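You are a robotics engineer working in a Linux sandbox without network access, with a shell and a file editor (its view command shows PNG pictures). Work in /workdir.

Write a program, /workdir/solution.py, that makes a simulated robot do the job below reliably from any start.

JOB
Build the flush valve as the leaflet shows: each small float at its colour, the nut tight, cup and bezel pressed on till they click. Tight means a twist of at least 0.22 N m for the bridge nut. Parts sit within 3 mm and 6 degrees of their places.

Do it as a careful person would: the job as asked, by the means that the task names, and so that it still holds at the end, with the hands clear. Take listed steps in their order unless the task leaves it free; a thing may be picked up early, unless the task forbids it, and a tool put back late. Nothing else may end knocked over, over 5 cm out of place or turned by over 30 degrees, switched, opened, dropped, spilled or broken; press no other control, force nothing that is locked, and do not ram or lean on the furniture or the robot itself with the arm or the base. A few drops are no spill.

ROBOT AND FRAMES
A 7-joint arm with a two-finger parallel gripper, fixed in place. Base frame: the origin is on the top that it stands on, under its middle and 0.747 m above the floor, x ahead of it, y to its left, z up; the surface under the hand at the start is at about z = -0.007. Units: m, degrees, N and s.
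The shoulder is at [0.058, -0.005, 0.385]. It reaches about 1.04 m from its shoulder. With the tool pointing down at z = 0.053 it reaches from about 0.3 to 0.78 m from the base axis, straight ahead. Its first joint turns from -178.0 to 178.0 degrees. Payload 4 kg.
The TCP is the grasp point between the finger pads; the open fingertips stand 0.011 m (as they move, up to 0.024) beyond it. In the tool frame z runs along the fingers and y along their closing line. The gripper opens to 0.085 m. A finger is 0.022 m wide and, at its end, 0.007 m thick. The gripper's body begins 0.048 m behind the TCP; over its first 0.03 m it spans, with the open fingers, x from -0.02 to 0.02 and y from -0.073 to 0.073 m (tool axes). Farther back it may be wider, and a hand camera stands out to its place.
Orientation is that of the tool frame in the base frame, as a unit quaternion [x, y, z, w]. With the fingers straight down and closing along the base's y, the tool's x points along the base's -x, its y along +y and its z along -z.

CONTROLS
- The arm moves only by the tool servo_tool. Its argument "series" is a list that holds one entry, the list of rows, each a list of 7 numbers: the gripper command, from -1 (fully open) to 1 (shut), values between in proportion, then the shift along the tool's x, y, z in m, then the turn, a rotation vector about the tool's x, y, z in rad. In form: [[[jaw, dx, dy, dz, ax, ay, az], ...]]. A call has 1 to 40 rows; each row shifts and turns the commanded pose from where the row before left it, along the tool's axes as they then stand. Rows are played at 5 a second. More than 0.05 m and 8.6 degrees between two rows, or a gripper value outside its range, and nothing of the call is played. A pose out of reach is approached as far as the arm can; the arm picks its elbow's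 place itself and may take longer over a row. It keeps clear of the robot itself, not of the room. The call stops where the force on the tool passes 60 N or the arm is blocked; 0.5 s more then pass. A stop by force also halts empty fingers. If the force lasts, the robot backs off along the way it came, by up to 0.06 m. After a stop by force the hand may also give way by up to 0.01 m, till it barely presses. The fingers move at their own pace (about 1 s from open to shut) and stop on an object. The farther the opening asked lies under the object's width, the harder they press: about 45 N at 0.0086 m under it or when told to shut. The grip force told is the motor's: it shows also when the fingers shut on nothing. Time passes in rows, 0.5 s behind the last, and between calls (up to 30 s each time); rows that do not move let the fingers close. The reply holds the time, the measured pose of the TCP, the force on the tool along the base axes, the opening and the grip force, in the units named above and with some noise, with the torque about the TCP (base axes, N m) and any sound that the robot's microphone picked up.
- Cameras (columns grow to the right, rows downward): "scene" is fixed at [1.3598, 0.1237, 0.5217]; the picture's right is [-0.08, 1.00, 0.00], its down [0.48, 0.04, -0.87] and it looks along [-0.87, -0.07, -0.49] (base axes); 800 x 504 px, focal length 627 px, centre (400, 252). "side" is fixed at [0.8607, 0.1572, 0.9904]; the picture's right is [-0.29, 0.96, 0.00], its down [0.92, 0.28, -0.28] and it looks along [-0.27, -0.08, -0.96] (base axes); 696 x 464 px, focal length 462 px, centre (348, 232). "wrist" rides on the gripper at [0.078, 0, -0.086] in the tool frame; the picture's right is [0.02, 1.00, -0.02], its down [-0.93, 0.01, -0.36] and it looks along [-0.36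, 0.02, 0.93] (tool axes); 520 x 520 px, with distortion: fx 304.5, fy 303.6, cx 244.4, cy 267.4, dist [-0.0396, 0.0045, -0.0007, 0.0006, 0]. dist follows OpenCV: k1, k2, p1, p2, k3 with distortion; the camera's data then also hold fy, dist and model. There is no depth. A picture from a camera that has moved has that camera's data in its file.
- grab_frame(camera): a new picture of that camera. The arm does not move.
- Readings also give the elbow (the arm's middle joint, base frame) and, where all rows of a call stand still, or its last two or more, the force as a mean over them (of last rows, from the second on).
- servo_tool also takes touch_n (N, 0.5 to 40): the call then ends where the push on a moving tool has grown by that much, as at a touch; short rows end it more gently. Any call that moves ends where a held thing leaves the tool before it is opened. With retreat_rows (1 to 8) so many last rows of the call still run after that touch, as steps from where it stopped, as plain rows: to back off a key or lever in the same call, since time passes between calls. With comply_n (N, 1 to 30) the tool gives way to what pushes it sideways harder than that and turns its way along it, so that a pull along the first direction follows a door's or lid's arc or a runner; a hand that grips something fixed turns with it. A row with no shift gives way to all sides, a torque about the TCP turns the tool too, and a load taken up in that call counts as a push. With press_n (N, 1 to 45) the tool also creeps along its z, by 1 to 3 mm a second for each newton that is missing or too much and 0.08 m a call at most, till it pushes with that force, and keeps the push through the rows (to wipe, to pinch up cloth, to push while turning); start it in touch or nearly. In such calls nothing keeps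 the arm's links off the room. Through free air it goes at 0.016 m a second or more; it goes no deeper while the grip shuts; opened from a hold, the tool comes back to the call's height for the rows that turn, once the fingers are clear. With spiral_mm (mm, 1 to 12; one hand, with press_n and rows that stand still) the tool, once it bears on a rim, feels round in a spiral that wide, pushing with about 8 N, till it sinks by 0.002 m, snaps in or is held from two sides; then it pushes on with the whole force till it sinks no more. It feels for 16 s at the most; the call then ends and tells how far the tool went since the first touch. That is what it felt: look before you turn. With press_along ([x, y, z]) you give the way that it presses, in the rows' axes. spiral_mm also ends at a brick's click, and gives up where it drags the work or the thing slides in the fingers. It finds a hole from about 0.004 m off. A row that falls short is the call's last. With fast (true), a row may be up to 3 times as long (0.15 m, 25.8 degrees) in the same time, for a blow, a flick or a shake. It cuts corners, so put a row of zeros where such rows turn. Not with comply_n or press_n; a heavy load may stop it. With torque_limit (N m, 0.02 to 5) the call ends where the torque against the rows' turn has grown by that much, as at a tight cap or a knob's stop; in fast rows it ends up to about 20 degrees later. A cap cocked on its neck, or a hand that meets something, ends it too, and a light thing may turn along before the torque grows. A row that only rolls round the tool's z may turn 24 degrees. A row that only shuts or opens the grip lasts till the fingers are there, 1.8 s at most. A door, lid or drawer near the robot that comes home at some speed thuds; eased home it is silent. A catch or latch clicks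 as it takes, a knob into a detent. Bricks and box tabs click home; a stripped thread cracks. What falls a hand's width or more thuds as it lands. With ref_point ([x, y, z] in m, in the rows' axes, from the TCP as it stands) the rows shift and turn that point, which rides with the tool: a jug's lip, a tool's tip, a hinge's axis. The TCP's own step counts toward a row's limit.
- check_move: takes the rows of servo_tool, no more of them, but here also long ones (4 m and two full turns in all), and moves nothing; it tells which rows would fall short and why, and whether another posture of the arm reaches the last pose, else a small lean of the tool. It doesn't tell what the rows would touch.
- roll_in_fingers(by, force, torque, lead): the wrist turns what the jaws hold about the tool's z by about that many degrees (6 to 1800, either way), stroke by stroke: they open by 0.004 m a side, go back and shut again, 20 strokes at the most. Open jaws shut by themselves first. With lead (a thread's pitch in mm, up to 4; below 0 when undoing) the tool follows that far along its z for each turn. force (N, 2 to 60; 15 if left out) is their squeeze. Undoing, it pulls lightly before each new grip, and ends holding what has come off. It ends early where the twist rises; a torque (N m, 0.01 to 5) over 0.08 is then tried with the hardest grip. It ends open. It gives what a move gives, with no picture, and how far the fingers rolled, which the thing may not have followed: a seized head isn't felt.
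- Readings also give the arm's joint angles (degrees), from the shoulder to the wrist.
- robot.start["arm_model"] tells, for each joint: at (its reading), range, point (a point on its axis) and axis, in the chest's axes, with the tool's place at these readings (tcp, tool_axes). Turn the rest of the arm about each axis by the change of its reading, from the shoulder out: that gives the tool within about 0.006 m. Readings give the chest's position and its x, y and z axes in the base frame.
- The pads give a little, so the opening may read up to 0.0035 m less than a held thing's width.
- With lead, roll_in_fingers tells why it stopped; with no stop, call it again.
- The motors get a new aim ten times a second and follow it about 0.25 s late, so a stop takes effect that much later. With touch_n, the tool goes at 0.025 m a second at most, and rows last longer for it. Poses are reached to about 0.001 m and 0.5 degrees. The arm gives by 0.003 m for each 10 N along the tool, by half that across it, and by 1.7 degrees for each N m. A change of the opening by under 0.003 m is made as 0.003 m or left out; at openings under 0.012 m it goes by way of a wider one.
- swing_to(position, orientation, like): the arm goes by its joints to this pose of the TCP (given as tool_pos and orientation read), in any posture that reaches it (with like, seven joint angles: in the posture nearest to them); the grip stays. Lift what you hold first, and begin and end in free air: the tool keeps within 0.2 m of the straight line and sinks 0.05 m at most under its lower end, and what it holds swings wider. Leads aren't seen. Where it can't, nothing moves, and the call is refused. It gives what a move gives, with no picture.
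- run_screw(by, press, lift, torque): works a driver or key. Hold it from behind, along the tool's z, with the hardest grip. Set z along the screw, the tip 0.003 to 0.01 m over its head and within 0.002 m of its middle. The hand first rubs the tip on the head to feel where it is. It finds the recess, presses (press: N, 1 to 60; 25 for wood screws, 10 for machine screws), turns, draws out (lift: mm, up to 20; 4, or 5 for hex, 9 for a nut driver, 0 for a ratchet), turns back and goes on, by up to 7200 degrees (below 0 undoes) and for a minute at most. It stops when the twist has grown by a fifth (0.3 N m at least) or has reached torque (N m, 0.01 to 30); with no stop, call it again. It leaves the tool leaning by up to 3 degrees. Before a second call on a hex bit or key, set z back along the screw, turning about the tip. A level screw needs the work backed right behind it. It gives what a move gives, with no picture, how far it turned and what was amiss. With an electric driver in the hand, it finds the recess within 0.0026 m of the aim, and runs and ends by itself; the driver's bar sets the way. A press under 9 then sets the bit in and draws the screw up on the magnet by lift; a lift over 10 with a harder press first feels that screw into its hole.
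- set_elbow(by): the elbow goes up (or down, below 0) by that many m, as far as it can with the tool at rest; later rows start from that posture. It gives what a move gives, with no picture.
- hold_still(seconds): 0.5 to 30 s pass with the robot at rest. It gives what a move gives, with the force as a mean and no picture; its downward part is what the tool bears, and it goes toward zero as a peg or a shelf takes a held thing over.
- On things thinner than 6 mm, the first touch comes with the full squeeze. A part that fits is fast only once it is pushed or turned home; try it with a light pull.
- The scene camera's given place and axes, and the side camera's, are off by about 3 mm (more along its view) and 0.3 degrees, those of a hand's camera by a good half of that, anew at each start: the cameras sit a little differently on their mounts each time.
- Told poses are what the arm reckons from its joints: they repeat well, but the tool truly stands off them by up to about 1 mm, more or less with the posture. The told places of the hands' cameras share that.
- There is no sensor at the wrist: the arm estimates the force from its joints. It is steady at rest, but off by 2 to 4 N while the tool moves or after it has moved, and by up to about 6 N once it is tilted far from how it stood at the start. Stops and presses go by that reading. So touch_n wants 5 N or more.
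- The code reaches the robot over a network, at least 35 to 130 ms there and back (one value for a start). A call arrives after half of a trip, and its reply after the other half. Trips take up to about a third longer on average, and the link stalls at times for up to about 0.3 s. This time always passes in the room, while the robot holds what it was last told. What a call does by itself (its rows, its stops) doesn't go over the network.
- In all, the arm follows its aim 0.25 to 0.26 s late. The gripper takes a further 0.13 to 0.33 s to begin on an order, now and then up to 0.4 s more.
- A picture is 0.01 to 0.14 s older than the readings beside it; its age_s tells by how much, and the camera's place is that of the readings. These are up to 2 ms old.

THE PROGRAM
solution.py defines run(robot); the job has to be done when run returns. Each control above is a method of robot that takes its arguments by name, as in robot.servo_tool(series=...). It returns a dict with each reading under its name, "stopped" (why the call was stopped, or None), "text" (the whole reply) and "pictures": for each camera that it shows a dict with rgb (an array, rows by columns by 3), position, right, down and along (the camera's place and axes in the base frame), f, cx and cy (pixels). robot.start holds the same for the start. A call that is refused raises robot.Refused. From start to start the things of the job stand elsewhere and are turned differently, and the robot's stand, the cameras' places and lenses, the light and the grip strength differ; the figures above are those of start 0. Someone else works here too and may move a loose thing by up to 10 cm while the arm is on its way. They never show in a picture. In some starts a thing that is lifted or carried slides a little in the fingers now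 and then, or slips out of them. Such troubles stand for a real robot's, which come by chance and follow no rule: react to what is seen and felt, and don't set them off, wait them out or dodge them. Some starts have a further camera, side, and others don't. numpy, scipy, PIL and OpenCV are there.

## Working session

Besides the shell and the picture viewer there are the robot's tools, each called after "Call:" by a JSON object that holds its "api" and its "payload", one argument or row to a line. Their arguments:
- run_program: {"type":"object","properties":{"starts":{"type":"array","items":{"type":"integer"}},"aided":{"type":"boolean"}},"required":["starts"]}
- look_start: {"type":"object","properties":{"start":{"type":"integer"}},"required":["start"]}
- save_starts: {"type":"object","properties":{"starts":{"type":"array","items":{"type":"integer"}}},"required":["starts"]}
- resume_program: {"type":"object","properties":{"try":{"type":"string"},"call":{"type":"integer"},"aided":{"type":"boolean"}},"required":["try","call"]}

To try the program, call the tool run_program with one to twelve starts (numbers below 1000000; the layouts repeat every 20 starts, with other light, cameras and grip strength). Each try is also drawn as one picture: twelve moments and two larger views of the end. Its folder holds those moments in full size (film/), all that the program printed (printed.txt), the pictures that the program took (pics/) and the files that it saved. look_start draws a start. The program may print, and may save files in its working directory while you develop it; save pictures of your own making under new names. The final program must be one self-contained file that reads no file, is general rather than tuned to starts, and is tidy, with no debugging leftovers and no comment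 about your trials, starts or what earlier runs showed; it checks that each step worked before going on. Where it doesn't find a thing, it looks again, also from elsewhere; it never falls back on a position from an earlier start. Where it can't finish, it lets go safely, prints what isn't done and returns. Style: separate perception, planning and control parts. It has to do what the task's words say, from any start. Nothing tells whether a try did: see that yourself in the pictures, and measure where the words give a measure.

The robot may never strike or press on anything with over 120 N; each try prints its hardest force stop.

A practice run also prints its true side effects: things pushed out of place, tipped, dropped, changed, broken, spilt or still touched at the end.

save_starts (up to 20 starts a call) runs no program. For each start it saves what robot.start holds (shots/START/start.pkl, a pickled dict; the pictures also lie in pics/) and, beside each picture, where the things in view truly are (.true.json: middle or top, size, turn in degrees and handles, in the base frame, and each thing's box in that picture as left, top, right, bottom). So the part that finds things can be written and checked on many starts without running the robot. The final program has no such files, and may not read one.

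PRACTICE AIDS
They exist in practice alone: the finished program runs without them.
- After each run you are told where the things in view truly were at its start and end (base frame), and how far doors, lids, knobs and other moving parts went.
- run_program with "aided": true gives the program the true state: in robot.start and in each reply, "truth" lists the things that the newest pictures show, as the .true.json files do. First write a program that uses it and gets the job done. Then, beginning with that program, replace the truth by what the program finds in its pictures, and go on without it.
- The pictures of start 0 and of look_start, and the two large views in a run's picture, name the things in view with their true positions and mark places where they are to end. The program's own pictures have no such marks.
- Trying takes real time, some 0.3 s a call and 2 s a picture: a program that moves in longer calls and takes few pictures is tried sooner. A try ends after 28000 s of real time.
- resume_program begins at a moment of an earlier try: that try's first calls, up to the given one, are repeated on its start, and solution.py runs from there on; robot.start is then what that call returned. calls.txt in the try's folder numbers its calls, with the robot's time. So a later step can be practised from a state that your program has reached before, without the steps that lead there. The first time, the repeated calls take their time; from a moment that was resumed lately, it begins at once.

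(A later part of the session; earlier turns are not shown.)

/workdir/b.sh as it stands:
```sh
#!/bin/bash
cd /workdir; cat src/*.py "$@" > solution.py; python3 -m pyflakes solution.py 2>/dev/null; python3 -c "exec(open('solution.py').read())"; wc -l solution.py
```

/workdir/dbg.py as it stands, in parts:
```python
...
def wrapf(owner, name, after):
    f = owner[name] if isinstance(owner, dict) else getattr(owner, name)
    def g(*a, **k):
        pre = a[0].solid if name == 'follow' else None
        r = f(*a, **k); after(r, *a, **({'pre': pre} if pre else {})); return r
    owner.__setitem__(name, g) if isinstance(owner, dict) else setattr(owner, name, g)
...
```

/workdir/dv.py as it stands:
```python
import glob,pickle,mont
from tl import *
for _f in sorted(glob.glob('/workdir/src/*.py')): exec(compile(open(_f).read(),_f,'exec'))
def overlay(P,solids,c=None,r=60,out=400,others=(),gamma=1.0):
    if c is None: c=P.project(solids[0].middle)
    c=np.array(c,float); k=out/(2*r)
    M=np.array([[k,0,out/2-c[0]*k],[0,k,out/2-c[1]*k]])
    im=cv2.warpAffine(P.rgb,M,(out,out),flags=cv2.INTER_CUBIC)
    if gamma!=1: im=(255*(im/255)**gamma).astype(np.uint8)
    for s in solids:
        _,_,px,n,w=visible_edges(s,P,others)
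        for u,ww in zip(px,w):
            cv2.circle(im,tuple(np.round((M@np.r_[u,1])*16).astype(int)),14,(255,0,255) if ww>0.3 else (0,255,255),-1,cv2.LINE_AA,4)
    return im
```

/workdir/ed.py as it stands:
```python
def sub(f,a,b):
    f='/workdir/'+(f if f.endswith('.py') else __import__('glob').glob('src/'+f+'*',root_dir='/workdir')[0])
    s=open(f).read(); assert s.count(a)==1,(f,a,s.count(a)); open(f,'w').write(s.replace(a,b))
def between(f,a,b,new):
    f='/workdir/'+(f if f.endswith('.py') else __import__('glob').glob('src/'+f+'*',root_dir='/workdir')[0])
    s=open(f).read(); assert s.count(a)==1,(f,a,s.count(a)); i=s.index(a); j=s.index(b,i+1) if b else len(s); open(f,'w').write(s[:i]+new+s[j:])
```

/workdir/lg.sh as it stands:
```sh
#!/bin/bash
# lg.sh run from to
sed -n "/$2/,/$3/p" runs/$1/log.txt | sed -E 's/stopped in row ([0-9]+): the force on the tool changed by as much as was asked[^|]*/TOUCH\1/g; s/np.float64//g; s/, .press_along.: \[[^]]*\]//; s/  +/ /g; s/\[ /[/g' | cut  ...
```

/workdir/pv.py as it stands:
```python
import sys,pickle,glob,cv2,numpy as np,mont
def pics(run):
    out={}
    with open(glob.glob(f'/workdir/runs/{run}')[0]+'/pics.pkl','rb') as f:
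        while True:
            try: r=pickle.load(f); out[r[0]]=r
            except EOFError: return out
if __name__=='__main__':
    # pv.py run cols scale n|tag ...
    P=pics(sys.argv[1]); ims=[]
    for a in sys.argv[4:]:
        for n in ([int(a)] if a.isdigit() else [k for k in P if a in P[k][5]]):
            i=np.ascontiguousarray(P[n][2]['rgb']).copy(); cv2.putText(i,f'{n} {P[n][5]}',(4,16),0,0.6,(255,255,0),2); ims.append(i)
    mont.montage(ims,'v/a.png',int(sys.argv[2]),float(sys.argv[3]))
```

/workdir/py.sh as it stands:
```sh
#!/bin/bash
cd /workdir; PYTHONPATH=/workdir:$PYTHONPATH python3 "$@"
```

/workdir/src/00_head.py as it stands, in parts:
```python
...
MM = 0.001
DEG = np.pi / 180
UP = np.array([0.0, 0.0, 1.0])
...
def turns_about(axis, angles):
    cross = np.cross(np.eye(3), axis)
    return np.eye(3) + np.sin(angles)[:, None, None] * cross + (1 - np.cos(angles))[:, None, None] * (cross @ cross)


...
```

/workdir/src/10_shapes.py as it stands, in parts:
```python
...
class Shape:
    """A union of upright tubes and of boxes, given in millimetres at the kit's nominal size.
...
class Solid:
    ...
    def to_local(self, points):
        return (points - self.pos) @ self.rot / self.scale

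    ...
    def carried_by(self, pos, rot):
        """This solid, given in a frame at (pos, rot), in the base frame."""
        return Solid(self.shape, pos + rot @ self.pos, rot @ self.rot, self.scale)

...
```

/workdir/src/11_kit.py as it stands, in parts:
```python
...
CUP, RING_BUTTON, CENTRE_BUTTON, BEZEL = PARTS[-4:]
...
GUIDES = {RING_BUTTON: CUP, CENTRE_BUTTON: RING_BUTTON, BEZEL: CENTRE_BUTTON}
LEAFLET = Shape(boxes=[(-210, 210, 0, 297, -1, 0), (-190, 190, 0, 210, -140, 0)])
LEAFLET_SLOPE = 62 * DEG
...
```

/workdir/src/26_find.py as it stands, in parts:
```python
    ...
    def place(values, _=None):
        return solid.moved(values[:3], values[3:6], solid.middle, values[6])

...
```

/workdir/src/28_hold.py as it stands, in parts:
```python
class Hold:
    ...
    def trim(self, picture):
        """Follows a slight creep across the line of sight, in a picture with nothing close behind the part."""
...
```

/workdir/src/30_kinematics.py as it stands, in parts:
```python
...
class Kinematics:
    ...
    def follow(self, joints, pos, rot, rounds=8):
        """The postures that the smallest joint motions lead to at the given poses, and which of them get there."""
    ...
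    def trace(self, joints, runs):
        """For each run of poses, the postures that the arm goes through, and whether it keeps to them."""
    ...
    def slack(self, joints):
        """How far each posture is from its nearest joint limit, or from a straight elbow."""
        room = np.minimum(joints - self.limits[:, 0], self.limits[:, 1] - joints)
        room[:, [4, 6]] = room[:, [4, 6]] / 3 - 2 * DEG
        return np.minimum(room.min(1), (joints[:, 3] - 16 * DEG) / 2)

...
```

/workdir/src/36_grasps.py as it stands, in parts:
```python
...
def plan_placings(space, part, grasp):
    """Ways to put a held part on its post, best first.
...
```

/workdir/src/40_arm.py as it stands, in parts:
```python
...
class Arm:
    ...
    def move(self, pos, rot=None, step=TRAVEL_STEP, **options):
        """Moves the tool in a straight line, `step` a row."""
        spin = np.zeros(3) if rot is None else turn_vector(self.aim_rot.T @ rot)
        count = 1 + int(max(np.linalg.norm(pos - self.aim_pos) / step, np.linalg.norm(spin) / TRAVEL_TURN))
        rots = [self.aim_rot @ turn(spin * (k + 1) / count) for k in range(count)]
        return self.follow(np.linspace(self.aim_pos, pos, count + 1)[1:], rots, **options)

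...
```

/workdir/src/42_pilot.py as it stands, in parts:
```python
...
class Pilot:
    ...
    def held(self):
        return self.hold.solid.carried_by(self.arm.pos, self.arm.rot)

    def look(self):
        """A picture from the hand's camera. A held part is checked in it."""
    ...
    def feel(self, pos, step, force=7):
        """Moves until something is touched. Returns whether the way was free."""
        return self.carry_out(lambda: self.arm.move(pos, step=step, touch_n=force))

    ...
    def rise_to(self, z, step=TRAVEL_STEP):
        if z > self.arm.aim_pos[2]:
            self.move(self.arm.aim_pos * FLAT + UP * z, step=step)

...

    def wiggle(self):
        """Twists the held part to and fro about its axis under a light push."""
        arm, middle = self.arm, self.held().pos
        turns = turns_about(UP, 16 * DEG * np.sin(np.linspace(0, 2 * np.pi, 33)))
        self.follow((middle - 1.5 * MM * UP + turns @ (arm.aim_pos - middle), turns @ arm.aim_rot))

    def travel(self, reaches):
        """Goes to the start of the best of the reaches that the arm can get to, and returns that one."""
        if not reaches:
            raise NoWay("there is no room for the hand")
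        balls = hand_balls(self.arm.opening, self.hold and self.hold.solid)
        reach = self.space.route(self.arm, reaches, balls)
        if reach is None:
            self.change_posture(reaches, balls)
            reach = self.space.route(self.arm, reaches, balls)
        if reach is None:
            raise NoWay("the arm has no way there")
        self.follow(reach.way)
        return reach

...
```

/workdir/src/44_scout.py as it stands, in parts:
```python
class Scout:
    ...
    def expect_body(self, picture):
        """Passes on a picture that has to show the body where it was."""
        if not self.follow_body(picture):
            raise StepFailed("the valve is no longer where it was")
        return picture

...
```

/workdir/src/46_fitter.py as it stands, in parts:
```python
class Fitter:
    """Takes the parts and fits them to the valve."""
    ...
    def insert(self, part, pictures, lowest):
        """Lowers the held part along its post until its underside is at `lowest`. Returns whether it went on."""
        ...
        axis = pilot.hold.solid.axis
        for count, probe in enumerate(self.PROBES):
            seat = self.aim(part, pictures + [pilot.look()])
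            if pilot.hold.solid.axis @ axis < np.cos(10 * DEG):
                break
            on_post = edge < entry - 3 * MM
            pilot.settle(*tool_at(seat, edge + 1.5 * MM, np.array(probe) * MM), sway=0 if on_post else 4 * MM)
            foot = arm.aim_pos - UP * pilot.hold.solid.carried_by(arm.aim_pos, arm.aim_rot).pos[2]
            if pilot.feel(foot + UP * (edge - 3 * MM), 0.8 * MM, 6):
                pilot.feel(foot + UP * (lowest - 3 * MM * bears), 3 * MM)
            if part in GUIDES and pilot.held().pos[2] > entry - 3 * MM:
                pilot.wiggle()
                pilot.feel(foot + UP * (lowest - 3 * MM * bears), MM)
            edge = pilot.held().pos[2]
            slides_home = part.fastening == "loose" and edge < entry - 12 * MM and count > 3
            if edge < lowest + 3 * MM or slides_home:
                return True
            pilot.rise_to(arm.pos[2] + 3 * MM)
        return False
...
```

Call:
{"api": "resume_program", "payload": {
  "try": "039_start67",
  "call": 452,
  "aided": true
}}

```text
start 67: the program ran to its end; ended at 1349 s after 224 calls; force stops 0; side effects: none; picture: runs/041_start67/film.png
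truly, at the start (base frame, m): flush valve body middle [0.41, 0.316, 0.072], turned -116.0 degrees; valve seal middle [0.518, -0.009, 0.003], turned 84.0 degrees; valve piston middle [0.453, -0.003, 0.009], turned 104.0 degrees; main float middle [0.512, 0.116, 0.015], turned 36.0 degrees; long float stop middle [0.547, 0.525, 0.018], turned 164.0 degrees; half flush float middle [0.36, 0.028, 0.01], turned 132.0 degrees; short float stop middle [0.437, 0.124, 0.006], turned 113.0 degrees; full flush float middle [0.371, 0.12, 0.01], turned -8.0 degrees; valve bridge middle [0.368, 0.611, 0.001], turned -112.0 degrees; ring button middle [0.471, 0.523, 0.009], turned -145.0 degrees; centre button middle [0.405, 0.075, 0.013], turned 52.0 degrees; bridge nut middle [0.412, 0.516, 0.003], turned -106.0 degrees; button cup middle [0.454, 0.618, 0.011], turned 16.0 degrees; button bezel middle [0.54, 0.6, 0.004], turned -92.0 degrees; flush valve leaflet middle [0.176, 0.385, 0.125], turned 91.0 degrees; button tray middle [0.468, 0.581, -0.002], turned 70.0 degrees
truly, at the end (base frame, m): flush valve body middle [0.41, 0.316, 0.072], turned -118.0 degrees; valve seal middle [0.41, 0.317, 0.029], turned -173.0 degrees; valve piston middle [0.41, 0.316, 0.048], turned 16.0 degrees; main float middle [0.41, 0.315, 0.079], turned 37.0 degrees; long float stop middle [0.431, 0.358, 0.045], turned 150.0 degrees; half flush float middle [0.431, 0.358, 0.08], turned 109.0 degrees; short float stop middle [0.388, 0.275, 0.032], turned 115.0 degrees; full flush float middle [0.388, 0.274, 0.055], turned -51.0 degrees; valve bridge middle [0.41, 0.316, 0.112], turned -118.0 degrees; ring button middle [0.41, 0.317, 0.168], turned -109.0 degrees; centre button middle [0.409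, 0.316, 0.172], turned -156.0 degrees; bridge nut middle [0.41, 0.316, 0.123], turned -114.0 degrees; button cup middle [0.41, 0.316, 0.155], turned 48.0 degrees; button bezel middle [0.41, 0.316, 0.165], turned -72.0 degrees; float tray middle [0.438, 0.053, -0.002], turned 84.0 degrees; flush valve leaflet middle [0.176, 0.385, 0.125], turned 91.0 degrees
off [0 0] True wig 1 27 z 180.9 tilt 0 yaw 13.0 [-1. -1.]
off [0.7 0. ] True wig 1 44 z 180.5 tilt 0 yaw 12.0 [0. 0.]
off [0.2 0.7] True wig 0 58 z 180.1 tilt 1 yaw 9.0 [0. 0.]
off [-0.6  0.4] True wig 0 74 z 181.4 tilt 1 yaw 5.0 [-1.  1.]
off [-0.6 -0.4] True wig 1 92 z 180.5 tilt 1 yaw 5.0 [-1.  1.]
off [ 0.2 -0.7] False wig 1 110 z 184.5 tilt 1 yaw 5.0 [-1.  0.]
off [1.4 0. ] True wig 0 126 z 182.8 tilt 9 yaw 4.0 [-1.  0.]
off [0.4 1.3] False wig 1 141 z 189.0 tilt 2 yaw 2.0 [-1.  0.]
off [-1.1  0.8] True wig 1 158 z 180.4 tilt 5 yaw 2.0 [-1.  0.]
off [-1.1 -0.8] False wig 1 175 z 191.7 tilt 1 yaw 1.0 [-1.  0.]
off [ 0.4 -1.3] False wig 1 190 z 190.3 tilt 2 yaw 1.0 [-1.  0.]
fitted button bezel 222
```

```bash
cd /workdir; ./lg.sh 041_start67 "#19 " "#45 " 140 | sed 's/; the commanded.*//' | grep -v "^travel\|picture"; echo ....; ./lg.sh 041_start67 "#101 " "#114 " 140 | sed 's/; the commanded.*//' | grep -v "^travel\|picture"
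```

```text
 #19 servo p [408.5 309.6 234.2] e [-1. -0.1 0. ] F [1.3 -1.1 1.1] Mz 0.22 w 53.8/46 
 #20 servo touch_n=7 p [409.5 309.3 199.8] e [0. -0.4 -0.5] F [2.9 0.4 1.4] Mz 0.19 w 53.8/46 
felt True part at [-0.4 -0.4 190.8]
hold True sup 0.80/0.91 SLID [-0.06 -0. 0.7 ] -0.1 TRUE d[0.7 -0.5 -1.1] tilt 0
body 3 [0.1 0. -0.05] [-0.1 -0. 0.01 -0. ] sup 0.75
 #22 servo p [409.5 309.3 195.3] e [-0.1 -0.4 -0.7] F [-0.2 -0.4 2.4] Mz 0.1 w 53.8/46 
 #23 servo p [409.3 310.2 195.3] e [-0.3 -0.1 -0.7] F [-0.7 -2.7 0.9] Mz -0.22 w 53.8/46 
 #24 servo p [409.4 310.1 195.5] e [-0.3 -0. -0.5] F [0.5 -0.4 0.9] Mz -0.05 w 53.8/46 
 #25 servo touch_n=6 p [409.3 310.4 194.8] e [0. 0. 0.] F [0.7 -0.2 0. ] Mz -0.08 w 53.8/46 stopped in row 6: TOUCH
felt False part at [0.4 0.4 186.2]
 #26 servo p [409.6 309.5 193.2] e [0.3 -0.9 -0.1] F [1.2 1.8 0.7] Mz 0.09 w 53.8/46 
 #27 servo touch_n=7 p [409.6 309.7 189.7] e [-0.1 -0.4 0.7] F [0.9 -0.8 1. ] Mz 0.1 w 53.8/46 
felt True part at [-0. -0.1 180.9]
 #28 servo p [410.4 309.4 234.5] e [0.7 -0.7 0.3] F [0.3 0.8 -1. ] Mz -0.05 w 53.8/46 
 #29 servo p [371.1 257.9 233.7] e [-0.4 -0.3 0.8] F [0.5 1. 0. ] Mz 0.02 w 53.8/46 
 #30 servo p [371.1 257.9 233.7] e [-0.4 -0.3 0.8] F [0.6 0.9 0. ] Mz 0.03 w 53.8/46 
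hold True sup 0.83/0.91 TRUE d[0.9 -0. -1. ] tilt 0
body 1 [-0.36 -0.13 -0.01] [0.21 -0. -0. 0. ] sup 0.83
 #32 servo p [451.9 260.6 233.3] e [0.5 -0.7 0.4] F [0.3 -0.5 2.1] Mz -0.07 w 53.8/46 
hold True sup 0.68/0.91 TRUE d[0.2 0. -1.6] tilt 0
body 1 [-0.07 0.24 -0.01] [-0.06 -0. 0.01 -0. ] sup 0.84
body 2 [-0.24 -0.06 -0.04] [0.11 0. 0. -0. ] sup 0.78
 #34 servo p [409.4 308.9 233.5] e [0.1 -0.7 0.6] F [1.1 0.1 -0.1] Mz 0.08 w 53.8/46 
 #35 servo touch_n=7 p [409.8 308.5 199.7] e [0.5 -1.1 0.1] F [1. 0.3 2.4] Mz 0.09 w 53.8/46 
felt True part at [-0.8 -1.1 191.4]
hold True sup 0.72/0.91 TRUE d[0.2 0.3 -1. ] tilt 0
body 3 [0.06 0.04 -0.05] [-0.03 -0. 0.01 -0. ] sup 0.77
 #37 servo p [410.9 309.1 196. ] e [0.8 -0.5 -0.1] F [0.6 1.1 1.4] Mz -0.04 w 53.8/46 
 #38 servo p [409.9 309.1 196.6] e [0.7 -1.1 0.5] F [0.9 1. 0.7] Mz 0.02 w 53.8/46 
 #39 servo p [409.9 309.2 196.1] e [0.7 -1.3 0. ] F [0.3 -0.6 0.2] Mz 0.09 w 53.8/46 
 #40 servo p [409.8 310.4 196.5] e [0.5 -0.4 0.4] F [1.4 0.8 1.8] Mz 0.03 w 53.8/46 
 #41 servo p [409.9 309.7 196.2] e [0.5 -0.7 0.1] F [0.1 0.9 1.1] Mz -0.12 w 53.8/46 
 #42 servo touch_n=6 p [410. 309.9 194.7] e [0. 0. 0.] F [0. -0.6 1.9] Mz -0.05 w 53.8/46 stopped in row 7: TOUCH
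felt False part at [0.6 -0.4 186.2]
 #43 servo p [410.1 309.7 193.1] e [0.1 -0.2 -0.1] F [-1.7 -1.9 1.7] Mz -0.17 w 53.8/46 
 #44 servo touch_n=7 p [410. 310.5 189.4] e [0.6 0.1 0.4] F [1.7 -1. 1.9] Mz 0.09 w 53.8/46 
felt True part at [1.1 -0.1 180.5]
 #45 servo p [409.3 310.3 233.1] e [-0.1 -0.1 0.2] F [0.2 1.7 0.3] Mz -0.04 w 53.8/46 
....
hold True sup 0.71/0.91 TRUE d[0.2 -0.1 -1.1] tilt 1
body 3 [0.03 -0.02 -0.08] [-0.01 0. 0. -0.01] sup 0.75
 #102 servo p [410.1 311.7 196.6] e [0.5 0.6 0.2] F [0.2 0.3 2.4] Mz -0.09 w 53.0/43 
 #103 servo p [410. 311. 196.9] e [0.9 0.4 0.5] F [-0.2 0.7 2.3] Mz -0.15 w 53.0/43 
 #104 servo p [408.7 310.9 196.7] e [-0.3 0.2 0.3] F [-0.1 -0.6 2.5] Mz -0.1 w 53.0/43 
 #105 servo p [410.3 311.4 196.5] e [0.8 0.6 0.1] F [-0.1 0.2 2.2] Mz -0.12 w 53.0/43 
 #106 servo p [409.8 311.4 196.9] e [0.6 0.7 0.5] F [-0.7 -0.6 1.5] Mz -0.09 w 53.0/43 
 #107 servo touch_n=6 p [409.8 310.5 194.9] e [0. 0. 0.] F [2.4 0.9 3.4] Mz 0.1 w 53.0/43 stopped in row 7: TOUCH
felt False part at [-1.1 -1. 186. ]
 #108 servo p [409.6 310.5 194.7] e [-0.2 0. 1.3] F [0.7 -1. 5.1] Mz -0.08 w 53.0/44 
 #109 servo touch_n=7 p [409.2 311.5 193.5] e [0. 0. 0.] F [-1.4 -1.6 10.1] Mz -0.01 w 53.0/42 
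felt True part at [-0.3 0.3 184.6]
 #110 servo p [409.3 311. 193.5] e [0. 0. 0.] F [0.1 0.1 4.8] Mz -0.07 w 52.6/42 
 #111 servo p [409.4 310.6 232.3] e [0.1 -0.4 -1. ] F [0.3 -0.3 -0.7] Mz 0.06 w 52.6/42 
 #112 servo p [371.9 259.8 232.6] e [0.5 -0.4 -0.7] F [0.1 0.9 1.4] Mz -0.07 w 52.6/43 
 #113 servo p [371.8 259.9 232.7] e [0.4 -0.3 -0.6] F [0.2 0.8 1.3] Mz -0.07 w 52.6/42 
```

```bash
cd /workdir && cat src/30_kinematics.py src/32_space.py; grep -n "def plan_placings" -A26 src/36_grasps.py
```

```text
# ======================================================================================================
# Planning
# ======================================================================================================

def tool_frame(heading, tilt=0.0):
    """Fingers down with the camera toward the heading; a tilt leans the fingertips that way too."""
    return turn(UP * heading) @ turn((0, -tilt, 0)) @ np.diag([1.0, -1.0, -1.0])


def heading_of(rot):
    return bearing(np.cross(UP, rot[:, 1]))


class Kinematics:
    """The arm's joints, for many postures at once."""

    def __init__(self, start):
        model = start["arm_model"]
        chest, frame = np.array(start["chest position"]), np.array(start["chest axes"])
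        self.limits = np.radians(model["range"])
        self.points, self.axes = chest + np.array(model["point"]) @ frame, unit(np.array(model["axis"]) @ frame)
        self.tcp = chest + np.array(model["tcp"]) @ frame
        self.tool = turn(turn_vector((np.array(model["tool_axes"]) @ frame).T))
        self.tcp, self.tool, self.points, self.axes = (a[0] for a in self.forward(-np.radians([model["at"]])))
        self.upper_arm, self.forearm = np.diff(self.points[[1, 3, 5], 2])
        self.wrist = self.tool.T @ (self.points[5] - self.tcp)

    def forward(self, joints):
        """TCP, tool axes, and each joint's point and axis."""
        rot, shift = np.tile(np.eye(3), (len(joints), 1, 1)), np.zeros((len(joints), 3))
        points, axes = [], []
        for point, axis, angles in zip(self.points, self.axes, np.transpose(joints)):
            points.append(rot @ point + shift)
            axes.append(rot @ axis)
            rot = rot @ turns_about(axis, angles)
            shift = points[-1] - rot @ point
        return rot @ self.tcp + shift, rot @ self.tool, np.stack(points, 1), np.stack(axes, 1)

    def follow(self, joints, pos, rot, rounds=8):
        """The postures that the smallest joint motions lead to at the given poses, and which of them get there."""
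        for _ in range(rounds):
            tcp, tool, points, axes = self.forward(joints)
            miss = np.c_[pos - tcp, 0.3 * turn_vector(rot @ tool.transpose(0, 2, 1))]
            if np.abs(miss).max() < 0.3 * MM:
                break
            slopes = np.concatenate([np.cross(axes, tcp[:, None] - points), 0.3 * axes], 2)
            pull = np.linalg.solve(slopes.transpose(0, 2, 1) @ slopes + 1e-4 * np.eye(6), miss[..., None])
            step = (slopes @ pull)[..., 0]
            joints = joints + step / np.maximum(1, np.abs(step).max(1, keepdims=True) / 0.4)
        return joints, np.abs(miss).max(1) < MM

    def trace(self, joints, runs):
        """For each run of poses, the postures that the arm goes through, and whether it keeps to them."""
        now, history, kept = np.tile(joints, (len(runs), 1)), [], np.ones(len(runs), bool)
        for k in range(max((len(spots) for spots, _ in runs), default=0)):
            pos, rot = (np.array([run[i][min(k, len(run[i]) - 1)] for run in runs]) for i in (0, 1))
            now, arrived = self.follow(now, pos, rot)
            history.append(now)
            kept &= arrived
        return [(np.array(history)[:, i], kept[i]) for i in range(len(runs))]

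    def postures(self, pos, rot):
        """Elbow-up postures for N poses: 2N rows, with the wrist bent one way and then the other."""
        span = pos + rot @ self.wrist - self.points[1]
        a, b = self.upper_arm, self.forearm
        length = np.clip(np.linalg.norm(span, axis=1), a - b + 0.01, a + b - 0.002)
        joints = np.zeros((len(pos), 7))
        joints[:, 0] = np.arctan2(span[:, 1], span[:, 0])
        joints[:, 1] = (np.arctan2(np.hypot(span[:, 0], span[:, 1]), span[:, 2])
                        - np.arccos((a * a + length ** 2 - b * b) / (2 * a * length)))
        joints[:, 3] = np.pi - np.arccos((a * a + b * b - length ** 2) / (2 * a * b))
        basis = np.stack([np.cross(self.axes[5], self.axes[4]), self.axes[5], self.axes[4]], 1)
        rest = basis.T @ self.tool @ self.forward(joints)[1].transpose(0, 2, 1) @ rot @ self.tool.T @ basis
        roll, bend = np.arctan2(rest[:, 1, 2], rest[:, 0, 2]), np.arccos(np.clip(rest[:, 2, 2], -1, 1))
        spin = np.arctan2(rest[:, 1, 0] - rest[:, 0, 1], rest[:, 0, 0] + rest[:, 1, 1]) - roll
        joints[:, 4:] = np.c_[roll, bend, spin * np.sign(self.axes[4] @ self.axes[6])]
        flipped = joints * (1, 1, 1, 1, 1, -1, 1) + (0, 0, 0, 0, np.pi, 0, np.pi)
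        return self.follow(wrap(np.r_[joints, flipped]), np.r_[pos, pos], np.r_[rot, rot], 5)

    def slack(self, joints):
        """How far each posture is from its nearest joint limit, or from a straight elbow."""
        room = np.minimum(joints - self.limits[:, 0], self.limits[:, 1] - joints)
        room[:, [4, 6]] = room[:, [4, 6]] / 3 - 2 * DEG
        return np.minimum(room.min(1), (joints[:, 3] - 16 * DEG) / 2)

    def best_slack(self, pos, rot):
        joints, arrived = self.postures(pos, rot)
        return np.where(arrived, self.slack(joints), -1).reshape(2, -1).max(0)

    def forearm_points(self, joints):
        points = self.forward(joints)[2]
        share = np.linspace(0, 1, 7)[:, None]
        return points[:, None, 3] + share * (points[:, None, 5] - points[:, None, 3])


TRAVEL_STEP, TRAVEL_TURN, LEAST_SLACK, AMPLE_ROOM = 0.025, 7 * DEG, 1.5 * DEG, 0.02


def fill_with_balls(shape):
    """Balls (x, y, z, radius) that fill a shape's boxes, with bare points on their corners."""
    balls = []
    for box in shape.boxes:
        sizes = box[:, 1] - box[:, 0]
        radius = sizes.min() / 2
        counts = 1 + np.ceil((sizes / radius - 2) / 1.6 - 1e-6).astype(int)
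        ticks = [np.linspace(low + radius, high - radius, count) for (low, high), count in zip(box, counts)]
        for spots, size in ((ticks, radius), (box, 0.0)):
            balls += [(*centre, size) for centre in np.stack(np.meshgrid(*spots), -1).reshape(-1, 3)]
    return np.array(balls).reshape(-1, 4)


def hand_balls(opening, held=None):
    """The hand, the wrist and what the fingers hold, as balls in the tool frame."""
    balls = [fill_with_balls(Shape(boxes=HAND_BOXES + finger_boxes(opening))),
             [(0, 0, -z, 0.042 if z < 0.26 else 0.055) for z in np.arange(0.115, 0.33, 0.025)]]
    if held is not None:
        rim = held.to_base(held.shape.outline(-UP)[0][::3])
        balls.append(np.c_[rim, np.zeros(len(rim))])
    return np.vstack(balls)


def clearances(centres, radii, obstacles):
    """For each set of balls (first axis), the least room beyond the obstacles' margins."""
    radii, points = np.broadcast_to(radii, centres.shape[:-1]).ravel(), centres.reshape(-1, 3)
    room, lows, highs = np.full(len(points), AMPLE_ROOM), points.T - radii, points.T + radii
    for obstacle in obstacles:
        low, high = obstacle.solid.bounds(obstacle.margin + AMPLE_ROOM)
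        near = np.flatnonzero(np.all([(highs[k] > low[k]) & (lows[k] < high[k]) for k in range(3)], 0))
        if len(near):
            room[near] = np.minimum(room[near], obstacle.solid.distance(points[near]) - radii[near] - obstacle.margin)
    return room.reshape(len(centres), -1).min(1)


def balls_at(balls, pos, rot):
    """The balls' centres with the tool at each pose."""
    return pos[..., None, :] + balls[:, :3] @ np.swapaxes(rot, -1, -2)


def straight(start, end, rot):
    """Poses along a line, without the first."""
    spots = np.linspace(start, end, 2 + int(np.linalg.norm(end - start) / TRAVEL_STEP))[1:]
    return spots, np.tile(rot, (len(spots), 1, 1))


def arc(start, start_rot, end, end_rot, long_way):
    """Poses round the base from one pose to another, without the first; the hand turns the short or the long way."""
    round_base, turning = bearing(end) - bearing(start), heading_of(end_rot) - heading_of(start_rot)
    twist = wrap(turning - round_base)
    sweep = round_base + twist - long_way * np.copysign(2 * np.pi, twist)
    lean = turn_vector(turn(-UP * turning) @ end_rot @ start_rot.T)
    radii = np.hypot(*start[:2]), np.hypot(*end[:2])
    length = np.linalg.norm([max(radii) * round_base, radii[1] - radii[0], end[2] - start[2]])
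    steps = max(length / TRAVEL_STEP, (abs(sweep) + np.linalg.norm(lean)) / TRAVEL_TURN)
    shares = np.linspace(0, 1, 2 + int(steps))[1:]
    radius, angle, z = (np.array([radii[0], bearing(start), start[2]])
                        + np.outer(shares, [radii[1] - radii[0], round_base, end[2] - start[2]])).T
    return (np.c_[radius * np.cos(angle), radius * np.sin(angle), z],
            np.array([turn(UP * sweep * share) @ turn(lean * share) @ start_rot for share in shares]))


@dataclass
class Reach:
    """Places that the TCP visits in turn with one orientation. `way` holds the poses that lead to the first."""
    path: np.ndarray
    rot: np.ndarray
    cost: float = 0.0
    grasp: Solid = None
    gap: float = 0.0
    way: tuple = None


class Space:
    """Tells where the arm can be, and how it gets there, without touching the things of the workplace."""

    FOREARM_RADIUS = 0.055
    EASY_RADIUS = 0.55

    def __init__(self, kinematics, place):
        self.kinematics, self.place = kinematics, place

    def room(self, pos, rot, balls, obstacles):
        centres = balls_at(balls, pos, rot)
        lowest = (centres[..., 2] - balls[:, 3]).reshape(len(centres), -1).min(1)
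        return np.where(lowest < self.place.table_z, -1.0, clearances(centres, balls[:, 3], obstacles))

    def rank(self, reaches, balls, obstacles):
        """The reaches that are clear and within the joints' ranges, cheapest first."""
        if not reaches:
            return []
        paths, rots = np.array([r.path for r in reaches]), np.array([r.rot for r in reaches])
        room = self.room(paths, rots[:, None], balls, obstacles)
        slack = np.min([self.kinematics.best_slack(paths[:, stage], rots) for stage in range(paths.shape[1])], 0)
        cost = (np.array([r.cost for r in reaches]) + 6 * np.exp(-np.maximum(room, 0) / (4 * MM))
                + 4 * np.exp(-np.maximum(slack, 0) / (6 * DEG)))
        return [replace(reaches[k], cost=cost[k]) for k in np.argsort(cost) if room[k] > 0 and slack[k] > LEAST_SLACK]

    def ways(self, pos, rot, reach, balls):
        """Ways for the hand that go up, across and down to a reach, lowest first.

        Across, they pass over wherever the valve may have been pushed to meanwhile.
        """
        goal, obstacles = reach.path[0], self.place.obstacles()
        allowed = np.minimum(self.room(np.array([pos, goal]), np.array([rot, reach.rot]), balls, obstacles) - 2 * MM, 0)
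        for level in self.place.table_z + np.array([0.0, 0.16, 0.2, 0.23, 0.26, 0.3, 0.35, 0.42]):
            for pull in (0.0, 1.5):
                tops = []
                for end in (pos, goal):
                    rise, inward = max(level - end[2], 0), self.EASY_RADIUS * unit(end * FLAT) - end * FLAT
                    tops.append(end + rise * UP + min(pull * rise, 1) * inward)
                up, down = straight(pos, tops[0], rot), straight(tops[1], goal, reach.rot)
                if any(self.room(*leg, balls, obstacles).min() < least for leg, least in zip((up, down), allowed)):
                    continue
                for long_way in (False, True):
                    across = arc(tops[0], rot, tops[1], reach.rot, long_way)
                    if self.room(*across, balls, obstacles + self.place.valve_range()).min() > 5 * MM:
                        yield tuple(np.concatenate(column) for column in zip(up, across, down))

    def route(self, arm, reaches, balls):
        """The best of the reaches that the arm can get to and go through from where it is, with its way."""
        options, obstacles = [], self.place.obstacles()
        for reach in reaches[:24]:
            if options and reach.cost > min(option.cost for option in options) - 0.8:
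                break
            ways = list(islice(self.ways(arm.aim_pos, arm.aim_rot, reach, balls), 6))
            runs = [(np.r_[spots, reach.path], np.r_[rots, [reach.rot] * len(reach.path)]) for spots, rots in ways]
            for way, (postures, arrived) in zip(ways, self.kinematics.trace(arm.joints, runs)):
                slack = self.kinematics.slack(postures)
                forearm = clearances(self.kinematics.forearm_points(postures), self.FOREARM_RADIUS, obstacles)
                if arrived and slack.min() > min(LEAST_SLACK, slack[0]) - DEG and forearm.min() >= min(0, forearm[0]):
                    strain = len(way[0]) / 60 + 0.5 * (np.abs(postures[-1, 2::2]).max() / (120 * DEG)) ** 4
                    options.append(replace(reach, way=way, cost=reach.cost + strain))
        return min(options, key=lambda option: option.cost, default=None)

    def postures_over(self, reaches, height, balls):
        """Poses high over the reaches, each with a posture from which the arm has a way to them."""
        for reach in reaches[:12]:
            pos = self.EASY_RADIUS * unit(reach.path[0] * FLAT) + height * UP
            for joints, arrived in zip(*self.kinematics.postures(pos[None], reach.rot[None])):
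                arm = SimpleNamespace(aim_pos=pos, aim_rot=reach.rot, joints=joints)
                if arrived and self.kinematics.slack(joints[None])[0] > 0 and self.route(arm, [reach], balls):
                    yield pos, reach.rot, joints
65:def plan_placings(space, part, grasp):
66-    """Ways to put a held part on its post, best first.
67-
68-    Each path has two places to sight the post from, the place over it and the lowest that the hand can reach.
69-    """
70-    place, reaches = space.place, []
71-    if grasp.axis[2] > 0:
72-        return []
73-    balls, obstacles = working_hand(part, grasp, RELEASE_GAP), place.obstacles(part, 2 * MM)
74-    # Squeezed out of round, a soft part rubs on the tube, so it is let go just below the shoulder.
75-    end = SHOULDER_TOP - 8 if part.is_soft else part.seat + part.run
76-    lifts = np.linspace(1, 0, 24) ** 1.5 * (part.entry - end + 5) * MM * place.scale
77-    engaged = lifts <= (lifts[0] - 13 * MM if part.fastening == "loose" else 0)
78-    for seat in spun(part, place.seat(part, end)):
79-        pos, rot = tool_pose(grasp, seat)
80-        room = np.minimum.accumulate(space.room(pos + lifts[:, None] * UP, rot, balls, obstacles))
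81-        lowest = min((balls_at(balls, pos, rot)[:, 2] - balls[:, 3]).min(), seat.pos[2])
82-        for least in (0.0, 3 * MM):
83-            if (engaged & (room > least)).any():
84-                slide, over = lifts[room > least].min(), pos + lifts[0] * UP
85-                sights = sighting_spots(pos + UP * (place.valve_top() + 0.02 - lowest), rot)
86-                reaches.append(Reach(np.array([*sights, over, pos + slide * UP]), rot, (slide / 0.035) ** 2, grasp))
87-    return space.rank(reaches, balls, obstacles)
88-
89-
90-def from_above(pos):
91-    return pos + np.linspace(HOVER, 0, 5)[:, None] * UP
```

```bash
cd /workdir && cp src_bak_039/* src/ && python3 - <<'E'
from ed import *
sub('46','''            if pilot.feel(foot + UP * (edge - 3 * MM), 0.8 * MM, 6):
                pilot.feel(foot + UP * (lowest - 3 * MM * bears), 3 * MM)
''','''            home = foot + UP * (lowest - 3 * MM * bears)
            if pilot.feel(foot + UP * (edge - 3 * MM), 0.8 * MM, 6):
                pilot.feel(home, 3 * MM)
            if part in CLOSE_FITS and pilot.held().pos[2] > entry - 4 * MM and pilot.wiggle():
                pilot.feel(home, MM)
''')
sub('42','''    def travel(self, reaches):
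''','''    def wiggle(self):
        """Twists the held part to and fro under a light push. Returns whether the arm's joints allowed it."""
        way = plan_wiggle(self.arm.aim_pos, self.arm.aim_rot, self.held().pos)
        possible = self.space.kinematics.can_follow(self.arm.joints, way)
        if possible:
            self.follow(way)
        return possible

    def travel(self, reaches):
''')
sub('36','''def from_above(pos):
''','''def plan_wiggle(pos, rot, middle):
    """Tool poses a little under the given one that swing to and fro about the upright line through `middle`."""
    turns = turns_about(UP, 16 * DEG * np.sin(np.linspace(0, 2 * np.pi, 33)))
    return middle - 1.5 * MM * UP + turns @ (pos - middle), turns @ rot


def from_above(pos):
''')
sub('30','''    def postures(self, pos, rot):
''','''    def can_follow(self, joints, run):
        (postures, kept), = self.trace(joints, [run])
        return kept and self.slack(postures).min() > 0

    def postures(self, pos, rot):
''')
sub('11','''LEAFLET = Shape(''','''# The wide, close-fitting parts, which may need a twist to get over a rim.
CLOSE_FITS = (RING_BUTTON, BEZEL)
LEAFLET = Shape(''')
E
cat > xhook.py <<'E'
_put = Fitter.put; _done = {}
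OFF = [(0, 0)] + [(r * np.cos(a), r * np.sin(a)) for r in (1.0,) for a in np.arange(0, 360, 90) * DEG]
def put(self, part):
    pilot = self.pilot; done = _done.setdefault(part, [])
    while part in CLOSE_FITS and len(done) < len(OFF):
        off = np.array(OFF[len(done)]) * (1.3 if part is RING_BUTTON else 0.8); done.append(1)
        reach, pictures = pilot.travel(plan_placings(self.space, part, pilot.hold.solid)), []
        for spot in reach.path[:2]:
            pilot.move(spot); pictures.append(self.scout.expect_body(pilot.look())); pilot.hold.trim(pictures[-1])
        self.PROBES = [np.add((*off, 0), p) for p in Fitter.PROBES]; _c[:] = 0, 0; y = (TRUTH[part.name]['yaw'] - TRUTH[CUP.name]['yaw']) % 30
        ok = self.insert(part, pictures, reach.grasp.carried_by(reach.path[-1], reach.rot).pos[2] + 2 * MM)
        print(part.name, 'off', np.round(off, 1), ok, 'wig,probes', _c, _n[0], 'z %.1f' % (self.place.body.to_local(pilot.held().pos)[2] / MM), 'tilt', TRUTH[part.name]['tilt'], 'yaw', y); pilot.rise_to(reach.path[0][2], 0.008)
    self.PROBES = Fitter.PROBES
    _put(self, part)
Fitter.put = put; _c = [0, 0]
wrapf(Pilot, 'wiggle', lambda r, *a: _c.__setitem__(0, _c[0] + (1 if r else 100)))
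wrapf(Pilot, 'settle', lambda r, *a: _c.__setitem__(1, _c[1] + 1))
E
grep -n "===== ring button" -A3 runs/036_start57/log.txt runs/036_start61/log.txt | cut -c1-100
```

```text
runs/036_start57/log.txt:570:===== ring button cpu 80
runs/036_start57/log.txt-571-  #356 servo  p [455.8 175.4 123.6] e [-0.8 -0.7  0.1] F [ 0.1  0.  -1.
runs/036_start57/log.txt-572-travel n=276 cost 3.6 tilt 30 gap 6 q [ 37.  48.  42. 132.  76. -54. -3
runs/036_start57/log.txt-573-  #357 servo  p [455.8 175.4 123.6] e [-0.8 -0.7  0.1] F [ 0.   0.  -0.
--
runs/036_start61/log.txt:573:===== ring button cpu 80
runs/036_start61/log.txt-574-  #358 servo  p [439.4  61.1 122.1] e [0. 0. 0.] F [0.5 0.6 1.6] Mz -0.
runs/036_start61/log.txt-575-travel n=246 cost 3.6 tilt 30 gap 6 q [  59.   48.   38.  125.   13.   
runs/036_start61/log.txt-576-  #359 servo  p [439.7  62.  123.2] e [0.3 0.9 1.1] F [ 0.8  0.5 -0.7] 
```

```bash
cd /workdir && ./py.sh rs.py 036_start57 356 3 xhook.py
```

```text
2239 solution.py
```

Call:
{"api": "resume_program", "payload": {
  "try": "036_start57",
  "call": 355,
  "aided": true
}}

```text
start 57: the program ran to its end; ended at 1508 s after 419 calls; force stops 0; side effects: none; picture: runs/042_start57/film.png
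truly, at the start (base frame, m): flush valve body middle [0.559, 0.048, 0.081], turned 111.0 degrees; valve seal middle [0.872, -0.101, 0.009], turned 142.0 degrees; valve piston middle [0.828, -0.15, 0.016], turned -1.0 degrees; main float middle [0.789, -0.032, 0.022], turned 169.0 degrees; long float stop middle [0.759, -0.115, 0.025], turned -51.0 degrees; half flush float middle [0.707, -0.166, 0.017], turned 113.0 degrees; short float stop middle [0.736, -0.093, 0.013], turned -53.0 degrees; full flush float middle [0.782, -0.222, 0.017], turned -4.0 degrees; valve bridge middle [0.335, 0.107, 0.007], turned -35.0 degrees; ring button middle [0.46, 0.181, 0.016], turned 20.0 degrees; centre button middle [0.492, 0.227, 0.02], turned -110.0 degrees; bridge nut middle [0.399, 0.144, 0.01], turned -177.0 degrees; button cup middle [0.316, 0.206, 0.018], turned 134.0 degrees; button bezel middle [0.389, 0.256, 0.01], turned 94.0 degrees; flush valve leaflet middle [0.359, -0.15, 0.132], turned 136.0 degrees
truly, at the end (base frame, m): flush valve body middle [0.559, 0.048, 0.081], turned 110.0 degrees; valve seal middle [0.56, 0.048, 0.036], turned 143.0 degrees; valve piston middle [0.558, 0.047, 0.055], turned -47.0 degrees; main float middle [0.56, 0.048, 0.087], turned 114.0 degrees; long float stop middle [0.576, 0.003, 0.052], turned 44.0 degrees; half flush float middle [0.576, 0.003, 0.088], turned -121.0 degrees; short float stop middle [0.543, 0.093, 0.04], turned -63.0 degrees; full flush float middle [0.542, 0.094, 0.063], turned -58.0 degrees; valve bridge middle [0.56, 0.047, 0.122], turned -70.0 degrees; ring button middle [0.559, 0.047, 0.179], turned 36.0 degrees; centre button middle [0.559, 0.048, 0.183], turned 125.0 degrees; bridge nut middle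 [0.559, 0.048, 0.133], turned 92.0 degrees; button cup middle [0.559, 0.048, 0.165], turned -133.0 degrees; button bezel middle [0.559, 0.048, 0.176], turned 83.0 degrees; flush valve leaflet middle [0.359, -0.15, 0.132], turned 136.0 degrees; button tray middle [0.392, 0.181, 0.005], turned 135.0 degrees
ring button off [0. 0.] True wig,probes [0, 1] 26 z 178.0 tilt 0 yaw 20.0
ring button off [1.3 0. ] True wig,probes [1, 1] 39 z 178.7 tilt 0 yaw 20.0
ring button off [0.  1.3] True wig,probes [2, 2] 67 z 180.0 tilt 2 yaw 20.0
ring button off [-1.3  0. ] True wig,probes [1, 1] 82 z 179.3 tilt 1 yaw 18.0
ring button off [-0.  -1.3] True wig,probes [1, 1] 98 z 177.2 tilt 1 yaw 17.0
ring button: it would not go on #229; trying again
fitted ring button 264
fitted centre button 296
button bezel off [0. 0.] True wig,probes [0, 1] 322 z 179.4 tilt 0 yaw 7.0
button bezel off [0.8 0. ] True wig,probes [0, 1] 338 z 179.5 tilt 0 yaw 7.0
button bezel off [0.  0.8] True wig,probes [0, 1] 351 z 179.4 tilt 0 yaw 7.0
button bezel off [-0.8  0. ] True wig,probes [1, 1] 368 z 180.9 tilt 0 yaw 7.0
button bezel off [-0.  -0.8] True wig,probes [1, 1] 382 z 179.7 tilt 0 yaw 7.0
fitted button bezel 417
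```

```bash
cd /workdir && ./py.sh rs.py 036_start61 358 3 xhook.py
```

```text
2239 solution.py
```

Call:
{"api": "resume_program", "payload": {
  "try": "036_start61",
  "call": 357,
  "aided": true
}}

```text
start 61: the program ran to its end; ended at 1287 s after 313 calls; force stops 0; side effects: none; picture: runs/043_start61/film.png
truly, at the start (base frame, m): flush valve body middle [0.519, -0.114, 0.077], turned -86.0 degrees; valve seal middle [0.841, -0.283, 0.009], turned 129.0 degrees; valve piston middle [0.754, -0.216, 0.015], turned -155.0 degrees; main float middle [0.344, 0.15, 0.022], turned 180.0 degrees; long float stop middle [0.513, 0.128, 0.024], turned 69.0 degrees; half flush float middle [0.683, -0.377, 0.016], turned 127.0 degrees; short float stop middle [0.693, -0.218, 0.012], turned -29.0 degrees; full flush float middle [0.611, -0.321, 0.016], turned 121.0 degrees; valve bridge middle [0.292, 0.029, 0.007], turned -56.0 degrees; ring button middle [0.445, 0.057, 0.015], turned 107.0 degrees; centre button middle [0.685, -0.269, 0.019], turned -165.0 degrees; bridge nut middle [0.367, 0.064, 0.009], turned -109.0 degrees; button cup middle [0.755, -0.353, 0.017], turned -2.0 degrees; button bezel middle [0.419, 0.208, 0.01], turned -131.0 degrees; button tray middle [0.383, 0.109, 0.005], turned 121.0 degrees
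truly, at the end (base frame, m): flush valve body middle [0.519, -0.114, 0.077], turned -87.0 degrees; valve seal middle [0.519, -0.115, 0.034], turned -180.0 degrees; valve piston middle [0.52, -0.114, 0.053], turned 116.0 degrees; main float middle [0.518, -0.113, 0.083], turned 138.0 degrees; long float stop middle [0.516, -0.067, 0.05], turned -61.0 degrees; half flush float middle [0.517, -0.068, 0.084], turned 70.0 degrees; short float stop middle [0.521, -0.16, 0.038], turned 76.0 degrees; full flush float middle [0.521, -0.16, 0.06], turned -146.0 degrees; valve bridge middle [0.519, -0.115, 0.116], turned -87.0 degrees; ring button middle [0.518, -0.114, 0.171], turned 117.0 degrees; centre button middle [0.518, -0.114, 0.174], turned -95.0 degrees; bridge nut middle [0.519, -0.114, 0.127], turned -151.0 degrees; button cup middle [0.519, -0.114, 0.158], turned 62.0 degrees; button bezel middle [0.519, -0.114, 0.168], turned -53.0 degrees; flush valve leaflet middle [0.372, -0.338, 0.131], turned 122.0 degrees; button tray middle [0.383, 0.109, 0.005], turned 121.0 degrees
ring button off [0. 0.] True wig,probes [1, 1] 25 z 179.1 tilt 0 yaw 18.0
ring button off [1.3 0. ] True wig,probes [1, 1] 38 z 179.3 tilt 0 yaw 18.0
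ring button off [0.  1.3] True wig,probes [6, 6] 95 z 179.8 tilt 2 yaw 18.0
ring button off [-1.3  0. ] True wig,probes [1, 1] 108 z 178.8 tilt 2 yaw 18.0
ring button off [-0.  -1.3] True wig,probes [0, 1] 123 z 179.3 tilt 2 yaw 18.0
fitted ring button 148
fitted centre button 181
button bezel off [0. 0.] True wig,probes [1, 1] 210 z 180.5 tilt 0 yaw 5.0
button bezel off [0.8 0. ] True wig,probes [0, 1] 226 z 180.3 tilt 1 yaw 5.0
button bezel off [0.  0.8] True wig,probes [1, 1] 243 z 180.6 tilt 1 yaw 5.0
button bezel off [-0.8  0. ] True wig,probes [1, 1] 259 z 180.7 tilt 0 yaw 6.0
button bezel off [-0.  -0.8] True wig,probes [1, 1] 276 z 180.0 tilt 1 yaw 6.0
fitted button bezel 311
```

```bash
cd /workdir && ./lg.sh 042_start57 "#99 " "#229 " 120 | sed 's/; the commanded.*//' | grep "^hold\|^felt\|^fitted" | head -50 | cut -c1-90; python3 pv.py 042_start57 3 1.0 $(grep "picture insert ring" runs/042_start57/log.txt | sed -E 's/ *#([0-9]+).*/\1/' | sed -n '1p;7p;10p')
```

```text
hold True sup 0.70/0.68 SLID [0.48 -0. 1.21] -0.2 TRUE d[-1.8 -1.3 0.2] tilt 11
hold True sup 0.65/0.68 TRUE d[-1. -1.3 0.2] tilt 11
fitted button cup 2 [-0.15 -0.12 -0. ] TRUE d[-0.1 0. -0.5] tilt 0
felt True part at [0.6 1. 191.1]
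hold True sup 0.59/0.68 TRUE d[-1.1 -1.2 0.8] tilt 11
fitted button cup 3 [-0.16 -0.27 -0. ] TRUE d[-0.1 -0.1 -0.4] tilt 0
felt True part at [-0.3 -0.4 184.1]
felt False part at [-0.2 -0.9 183.9]
felt False part at [1. -2.2 182.3]
hold True sup 0.64/0.68 TRUE d[-1.9 -1.5 0.2] tilt 11
fitted button cup 3 [-0.21 -0.26 -0. ] TRUE d[-0.1 -0.1 -0.4] tilt 0
felt False part at [-0.5 0.2 184.2]
felt False part at [-0.5 0.1 184. ]
hold True sup 0.64/0.68 SLID [0.1 -0. 0.95] -0.0 TRUE d[-1.8 -1.6 -0.1] tilt 12
fitted button cup 3 [-0.12 -0.27 -0. ] TRUE d[-0. -0.1 -0.5] tilt 0
felt False part at [-0.3 -0.5 185.3]
felt False part at [-0.2 -0.8 184.8]
hold True sup 0.66/0.68 TRUE d[-2. -1.3 -0.3] tilt 12
fitted button cup 3 [-0.15 -0.22 -0. ] TRUE d[-0.1 -0.1 -0.4] tilt 0
felt False part at [-0.5 0.3 185.3]
felt False part at [-0.2 -0.3 184.9]
hold True sup 0.65/0.68 TRUE d[-0.9 -1.4 0.3] tilt 12
fitted button cup 3 [-0.03 -0.11 -0. ] TRUE d[0.1 0.1 -0.4] tilt 0
felt True part at [0.6 -2.1 183.8]
felt False part at [1.4 -3.6 181.2]
hold True sup 0.65/0.68 TRUE d[-1.7 -1.9 0.2] tilt 14
fitted button cup 3 [-0.1 -0.25 -0. ] TRUE d[-0. -0.1 -0.5] tilt 0
felt False part at [0.5 -1.7 183. ]
felt False part at [0.8 -2.1 182.8]
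hold True sup 0.72/0.68 SLID [-0.4 0. 0.88] -4.0 TRUE d[-2.4 -2.2 0.2] tilt 22
fitted button cup 3 [-0.09 -0.15 -0. ] TRUE d[-0. -0. -0.4] tilt 0
felt False part at [0.6 0.5 186.1]
felt False part at [-0.7 0.7 184.7]
hold True sup 0.66/0.68 TRUE d[-1.5 -2.6 0.2] tilt 19
fitted button cup 3 [-0.06 -0.12 -0. ] TRUE d[0. 0. -0.5] tilt 0
felt False part at [-0.2 -0.2 184.5]
felt False part at [-0.2 0.1 184.5]
hold True sup 0.64/0.68 TRUE d[-2.1 -1.9 0.5] tilt 19
fitted button cup 3 [-0.12 -0.16 -0. ] TRUE d[-0. -0.1 -0.5] tilt 0
felt False part at [0.7 -1.3 183.9]
felt False part at [0.4 -0.7 184.1]
hold True sup 0.58/0.68 TRUE d[-2.4 -2.6 1. ] tilt 19
fitted button cup 3 [-0.1 -0.17 -0. ] TRUE d[-0. -0. -0.5] tilt 0
felt False part at [0.3 1.2 186.1]
felt False part at [1. 1.6 186.6]
hold True sup 0.66/0.68 TRUE d[-1.8 -2.4 0.7] tilt 19
fitted button cup 3 [-0.11 -0.17 -0. ] TRUE d[-0. -0. -0.5] tilt 0
felt True part at [1. -1.9 183.8]
felt False part at [0.8 -1.7 183.9]
felt False part at [0.2 -0.9 183.8]
```

```bash
cd /workdir && ./py.sh hv.py 042_start57 $(grep "picture insert ring" runs/042_start57/log.txt | sed -E 's/ *#([0-9]+).*/\1/' | sed -n '1p;7p;11p;14p'); cat src/28_hold.py
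```

```text
class Hold:
    """A part between the pads. `solid` is its place in the tool frame, kept up to date if it slides.

    A fit in the hand alone is a little off, so `looks` keeps such a fit and only a clear change of it counts.
    """

    def __init__(self, part, solid, picture):
        self.part, self.solid = part, solid.seen_from(picture.hand.pos, picture.hand.rot)
        self.looks, self.support = self.fit(self.solid, picture, 0.5)

    @staticmethod
    def fit(guess, picture, freedom):
        """The guess slid and swung between the pads to where the picture shows it, and its support."""
        def slid(values):
            return guess.moved(values[:3], (0, values[3], 0), guess.middle)

        fit = fit_edges(lambda values, _: slid(values).carried_by(picture.hand.pos, picture.hand.rot),
                        np.array([MM, 0.05 * MM, MM, DEG]) * freedom, [picture], reaches=(3, 2, 1.5, 1.5))
        return slid(fit.values), fit.support

    def slides(self, picture):
        """Places that the part may have slid to, each with its merit; the farther, the less likely."""
        hand = picture.hand
        shifts = grid(14 * MM, 0.7 * MM, hand.rot[:, 0], hand.rot[:, 2])
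        for swing in np.arange(-24, 25, 4) * DEG:
            guess = self.looks.moved(spin=(0, swing, 0), about=self.looks.middle).carried_by(hand.pos, hand.rot)
            scores = edge_scores(guess, picture, shifts) - 8 * np.linalg.norm(shifts, axis=1)
            for start in {scores.argmax(), len(shifts) // 2}:
                looks, support = self.fit(guess.moved(shifts[start]).seen_from(hand.pos, hand.rot), picture, 0.5)
                shift = looks.middle - self.looks.middle
                merit = support - 20 * np.linalg.norm(shift) - 0.4 * np.sqrt(abs(swing))
                yield merit, shift, turn_vector(looks.rot @ self.looks.rot.T)

    def trim(self, picture):
        """Follows a slight creep across the line of sight, in a picture with nothing close behind the part."""
        hand = picture.hand
        across = unit(np.cross((0, 1, 0), self.looks.middle - hand.to_local(picture.eye)))
        picture = copy.copy(picture)
        picture.held = None
        fit = fit_edges(lambda values, _: self.looks.moved(values * across).carried_by(hand.pos, hand.rot),
                        [0.5 * MM], [picture], reaches=(3, 2, 1.5))
        self.solid, self.looks = self.solid.moved(fit.values * across), self.looks.moved(fit.values * across)

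    def follow(self, picture):
        """Follows the part if it has slid. Returns whether it is still in the hand."""
        _, support = self.fit(self.looks, picture, 0.1)
        if support < 0.85 * self.support:
            merit, shift, swing = max(self.slides(picture), key=lambda slide: slide[0])
            if merit > support + 0.08:
                support = merit
                self.solid, self.looks = (solid.moved(shift, swing, solid.middle) for solid in (self.solid, self.looks))
        shown = self.looks.carried_by(picture.hand.pos, picture.hand.rot)
        return support - colour_doubt(shown, self.part.colour, [picture]) > 0.25 * self.support
```

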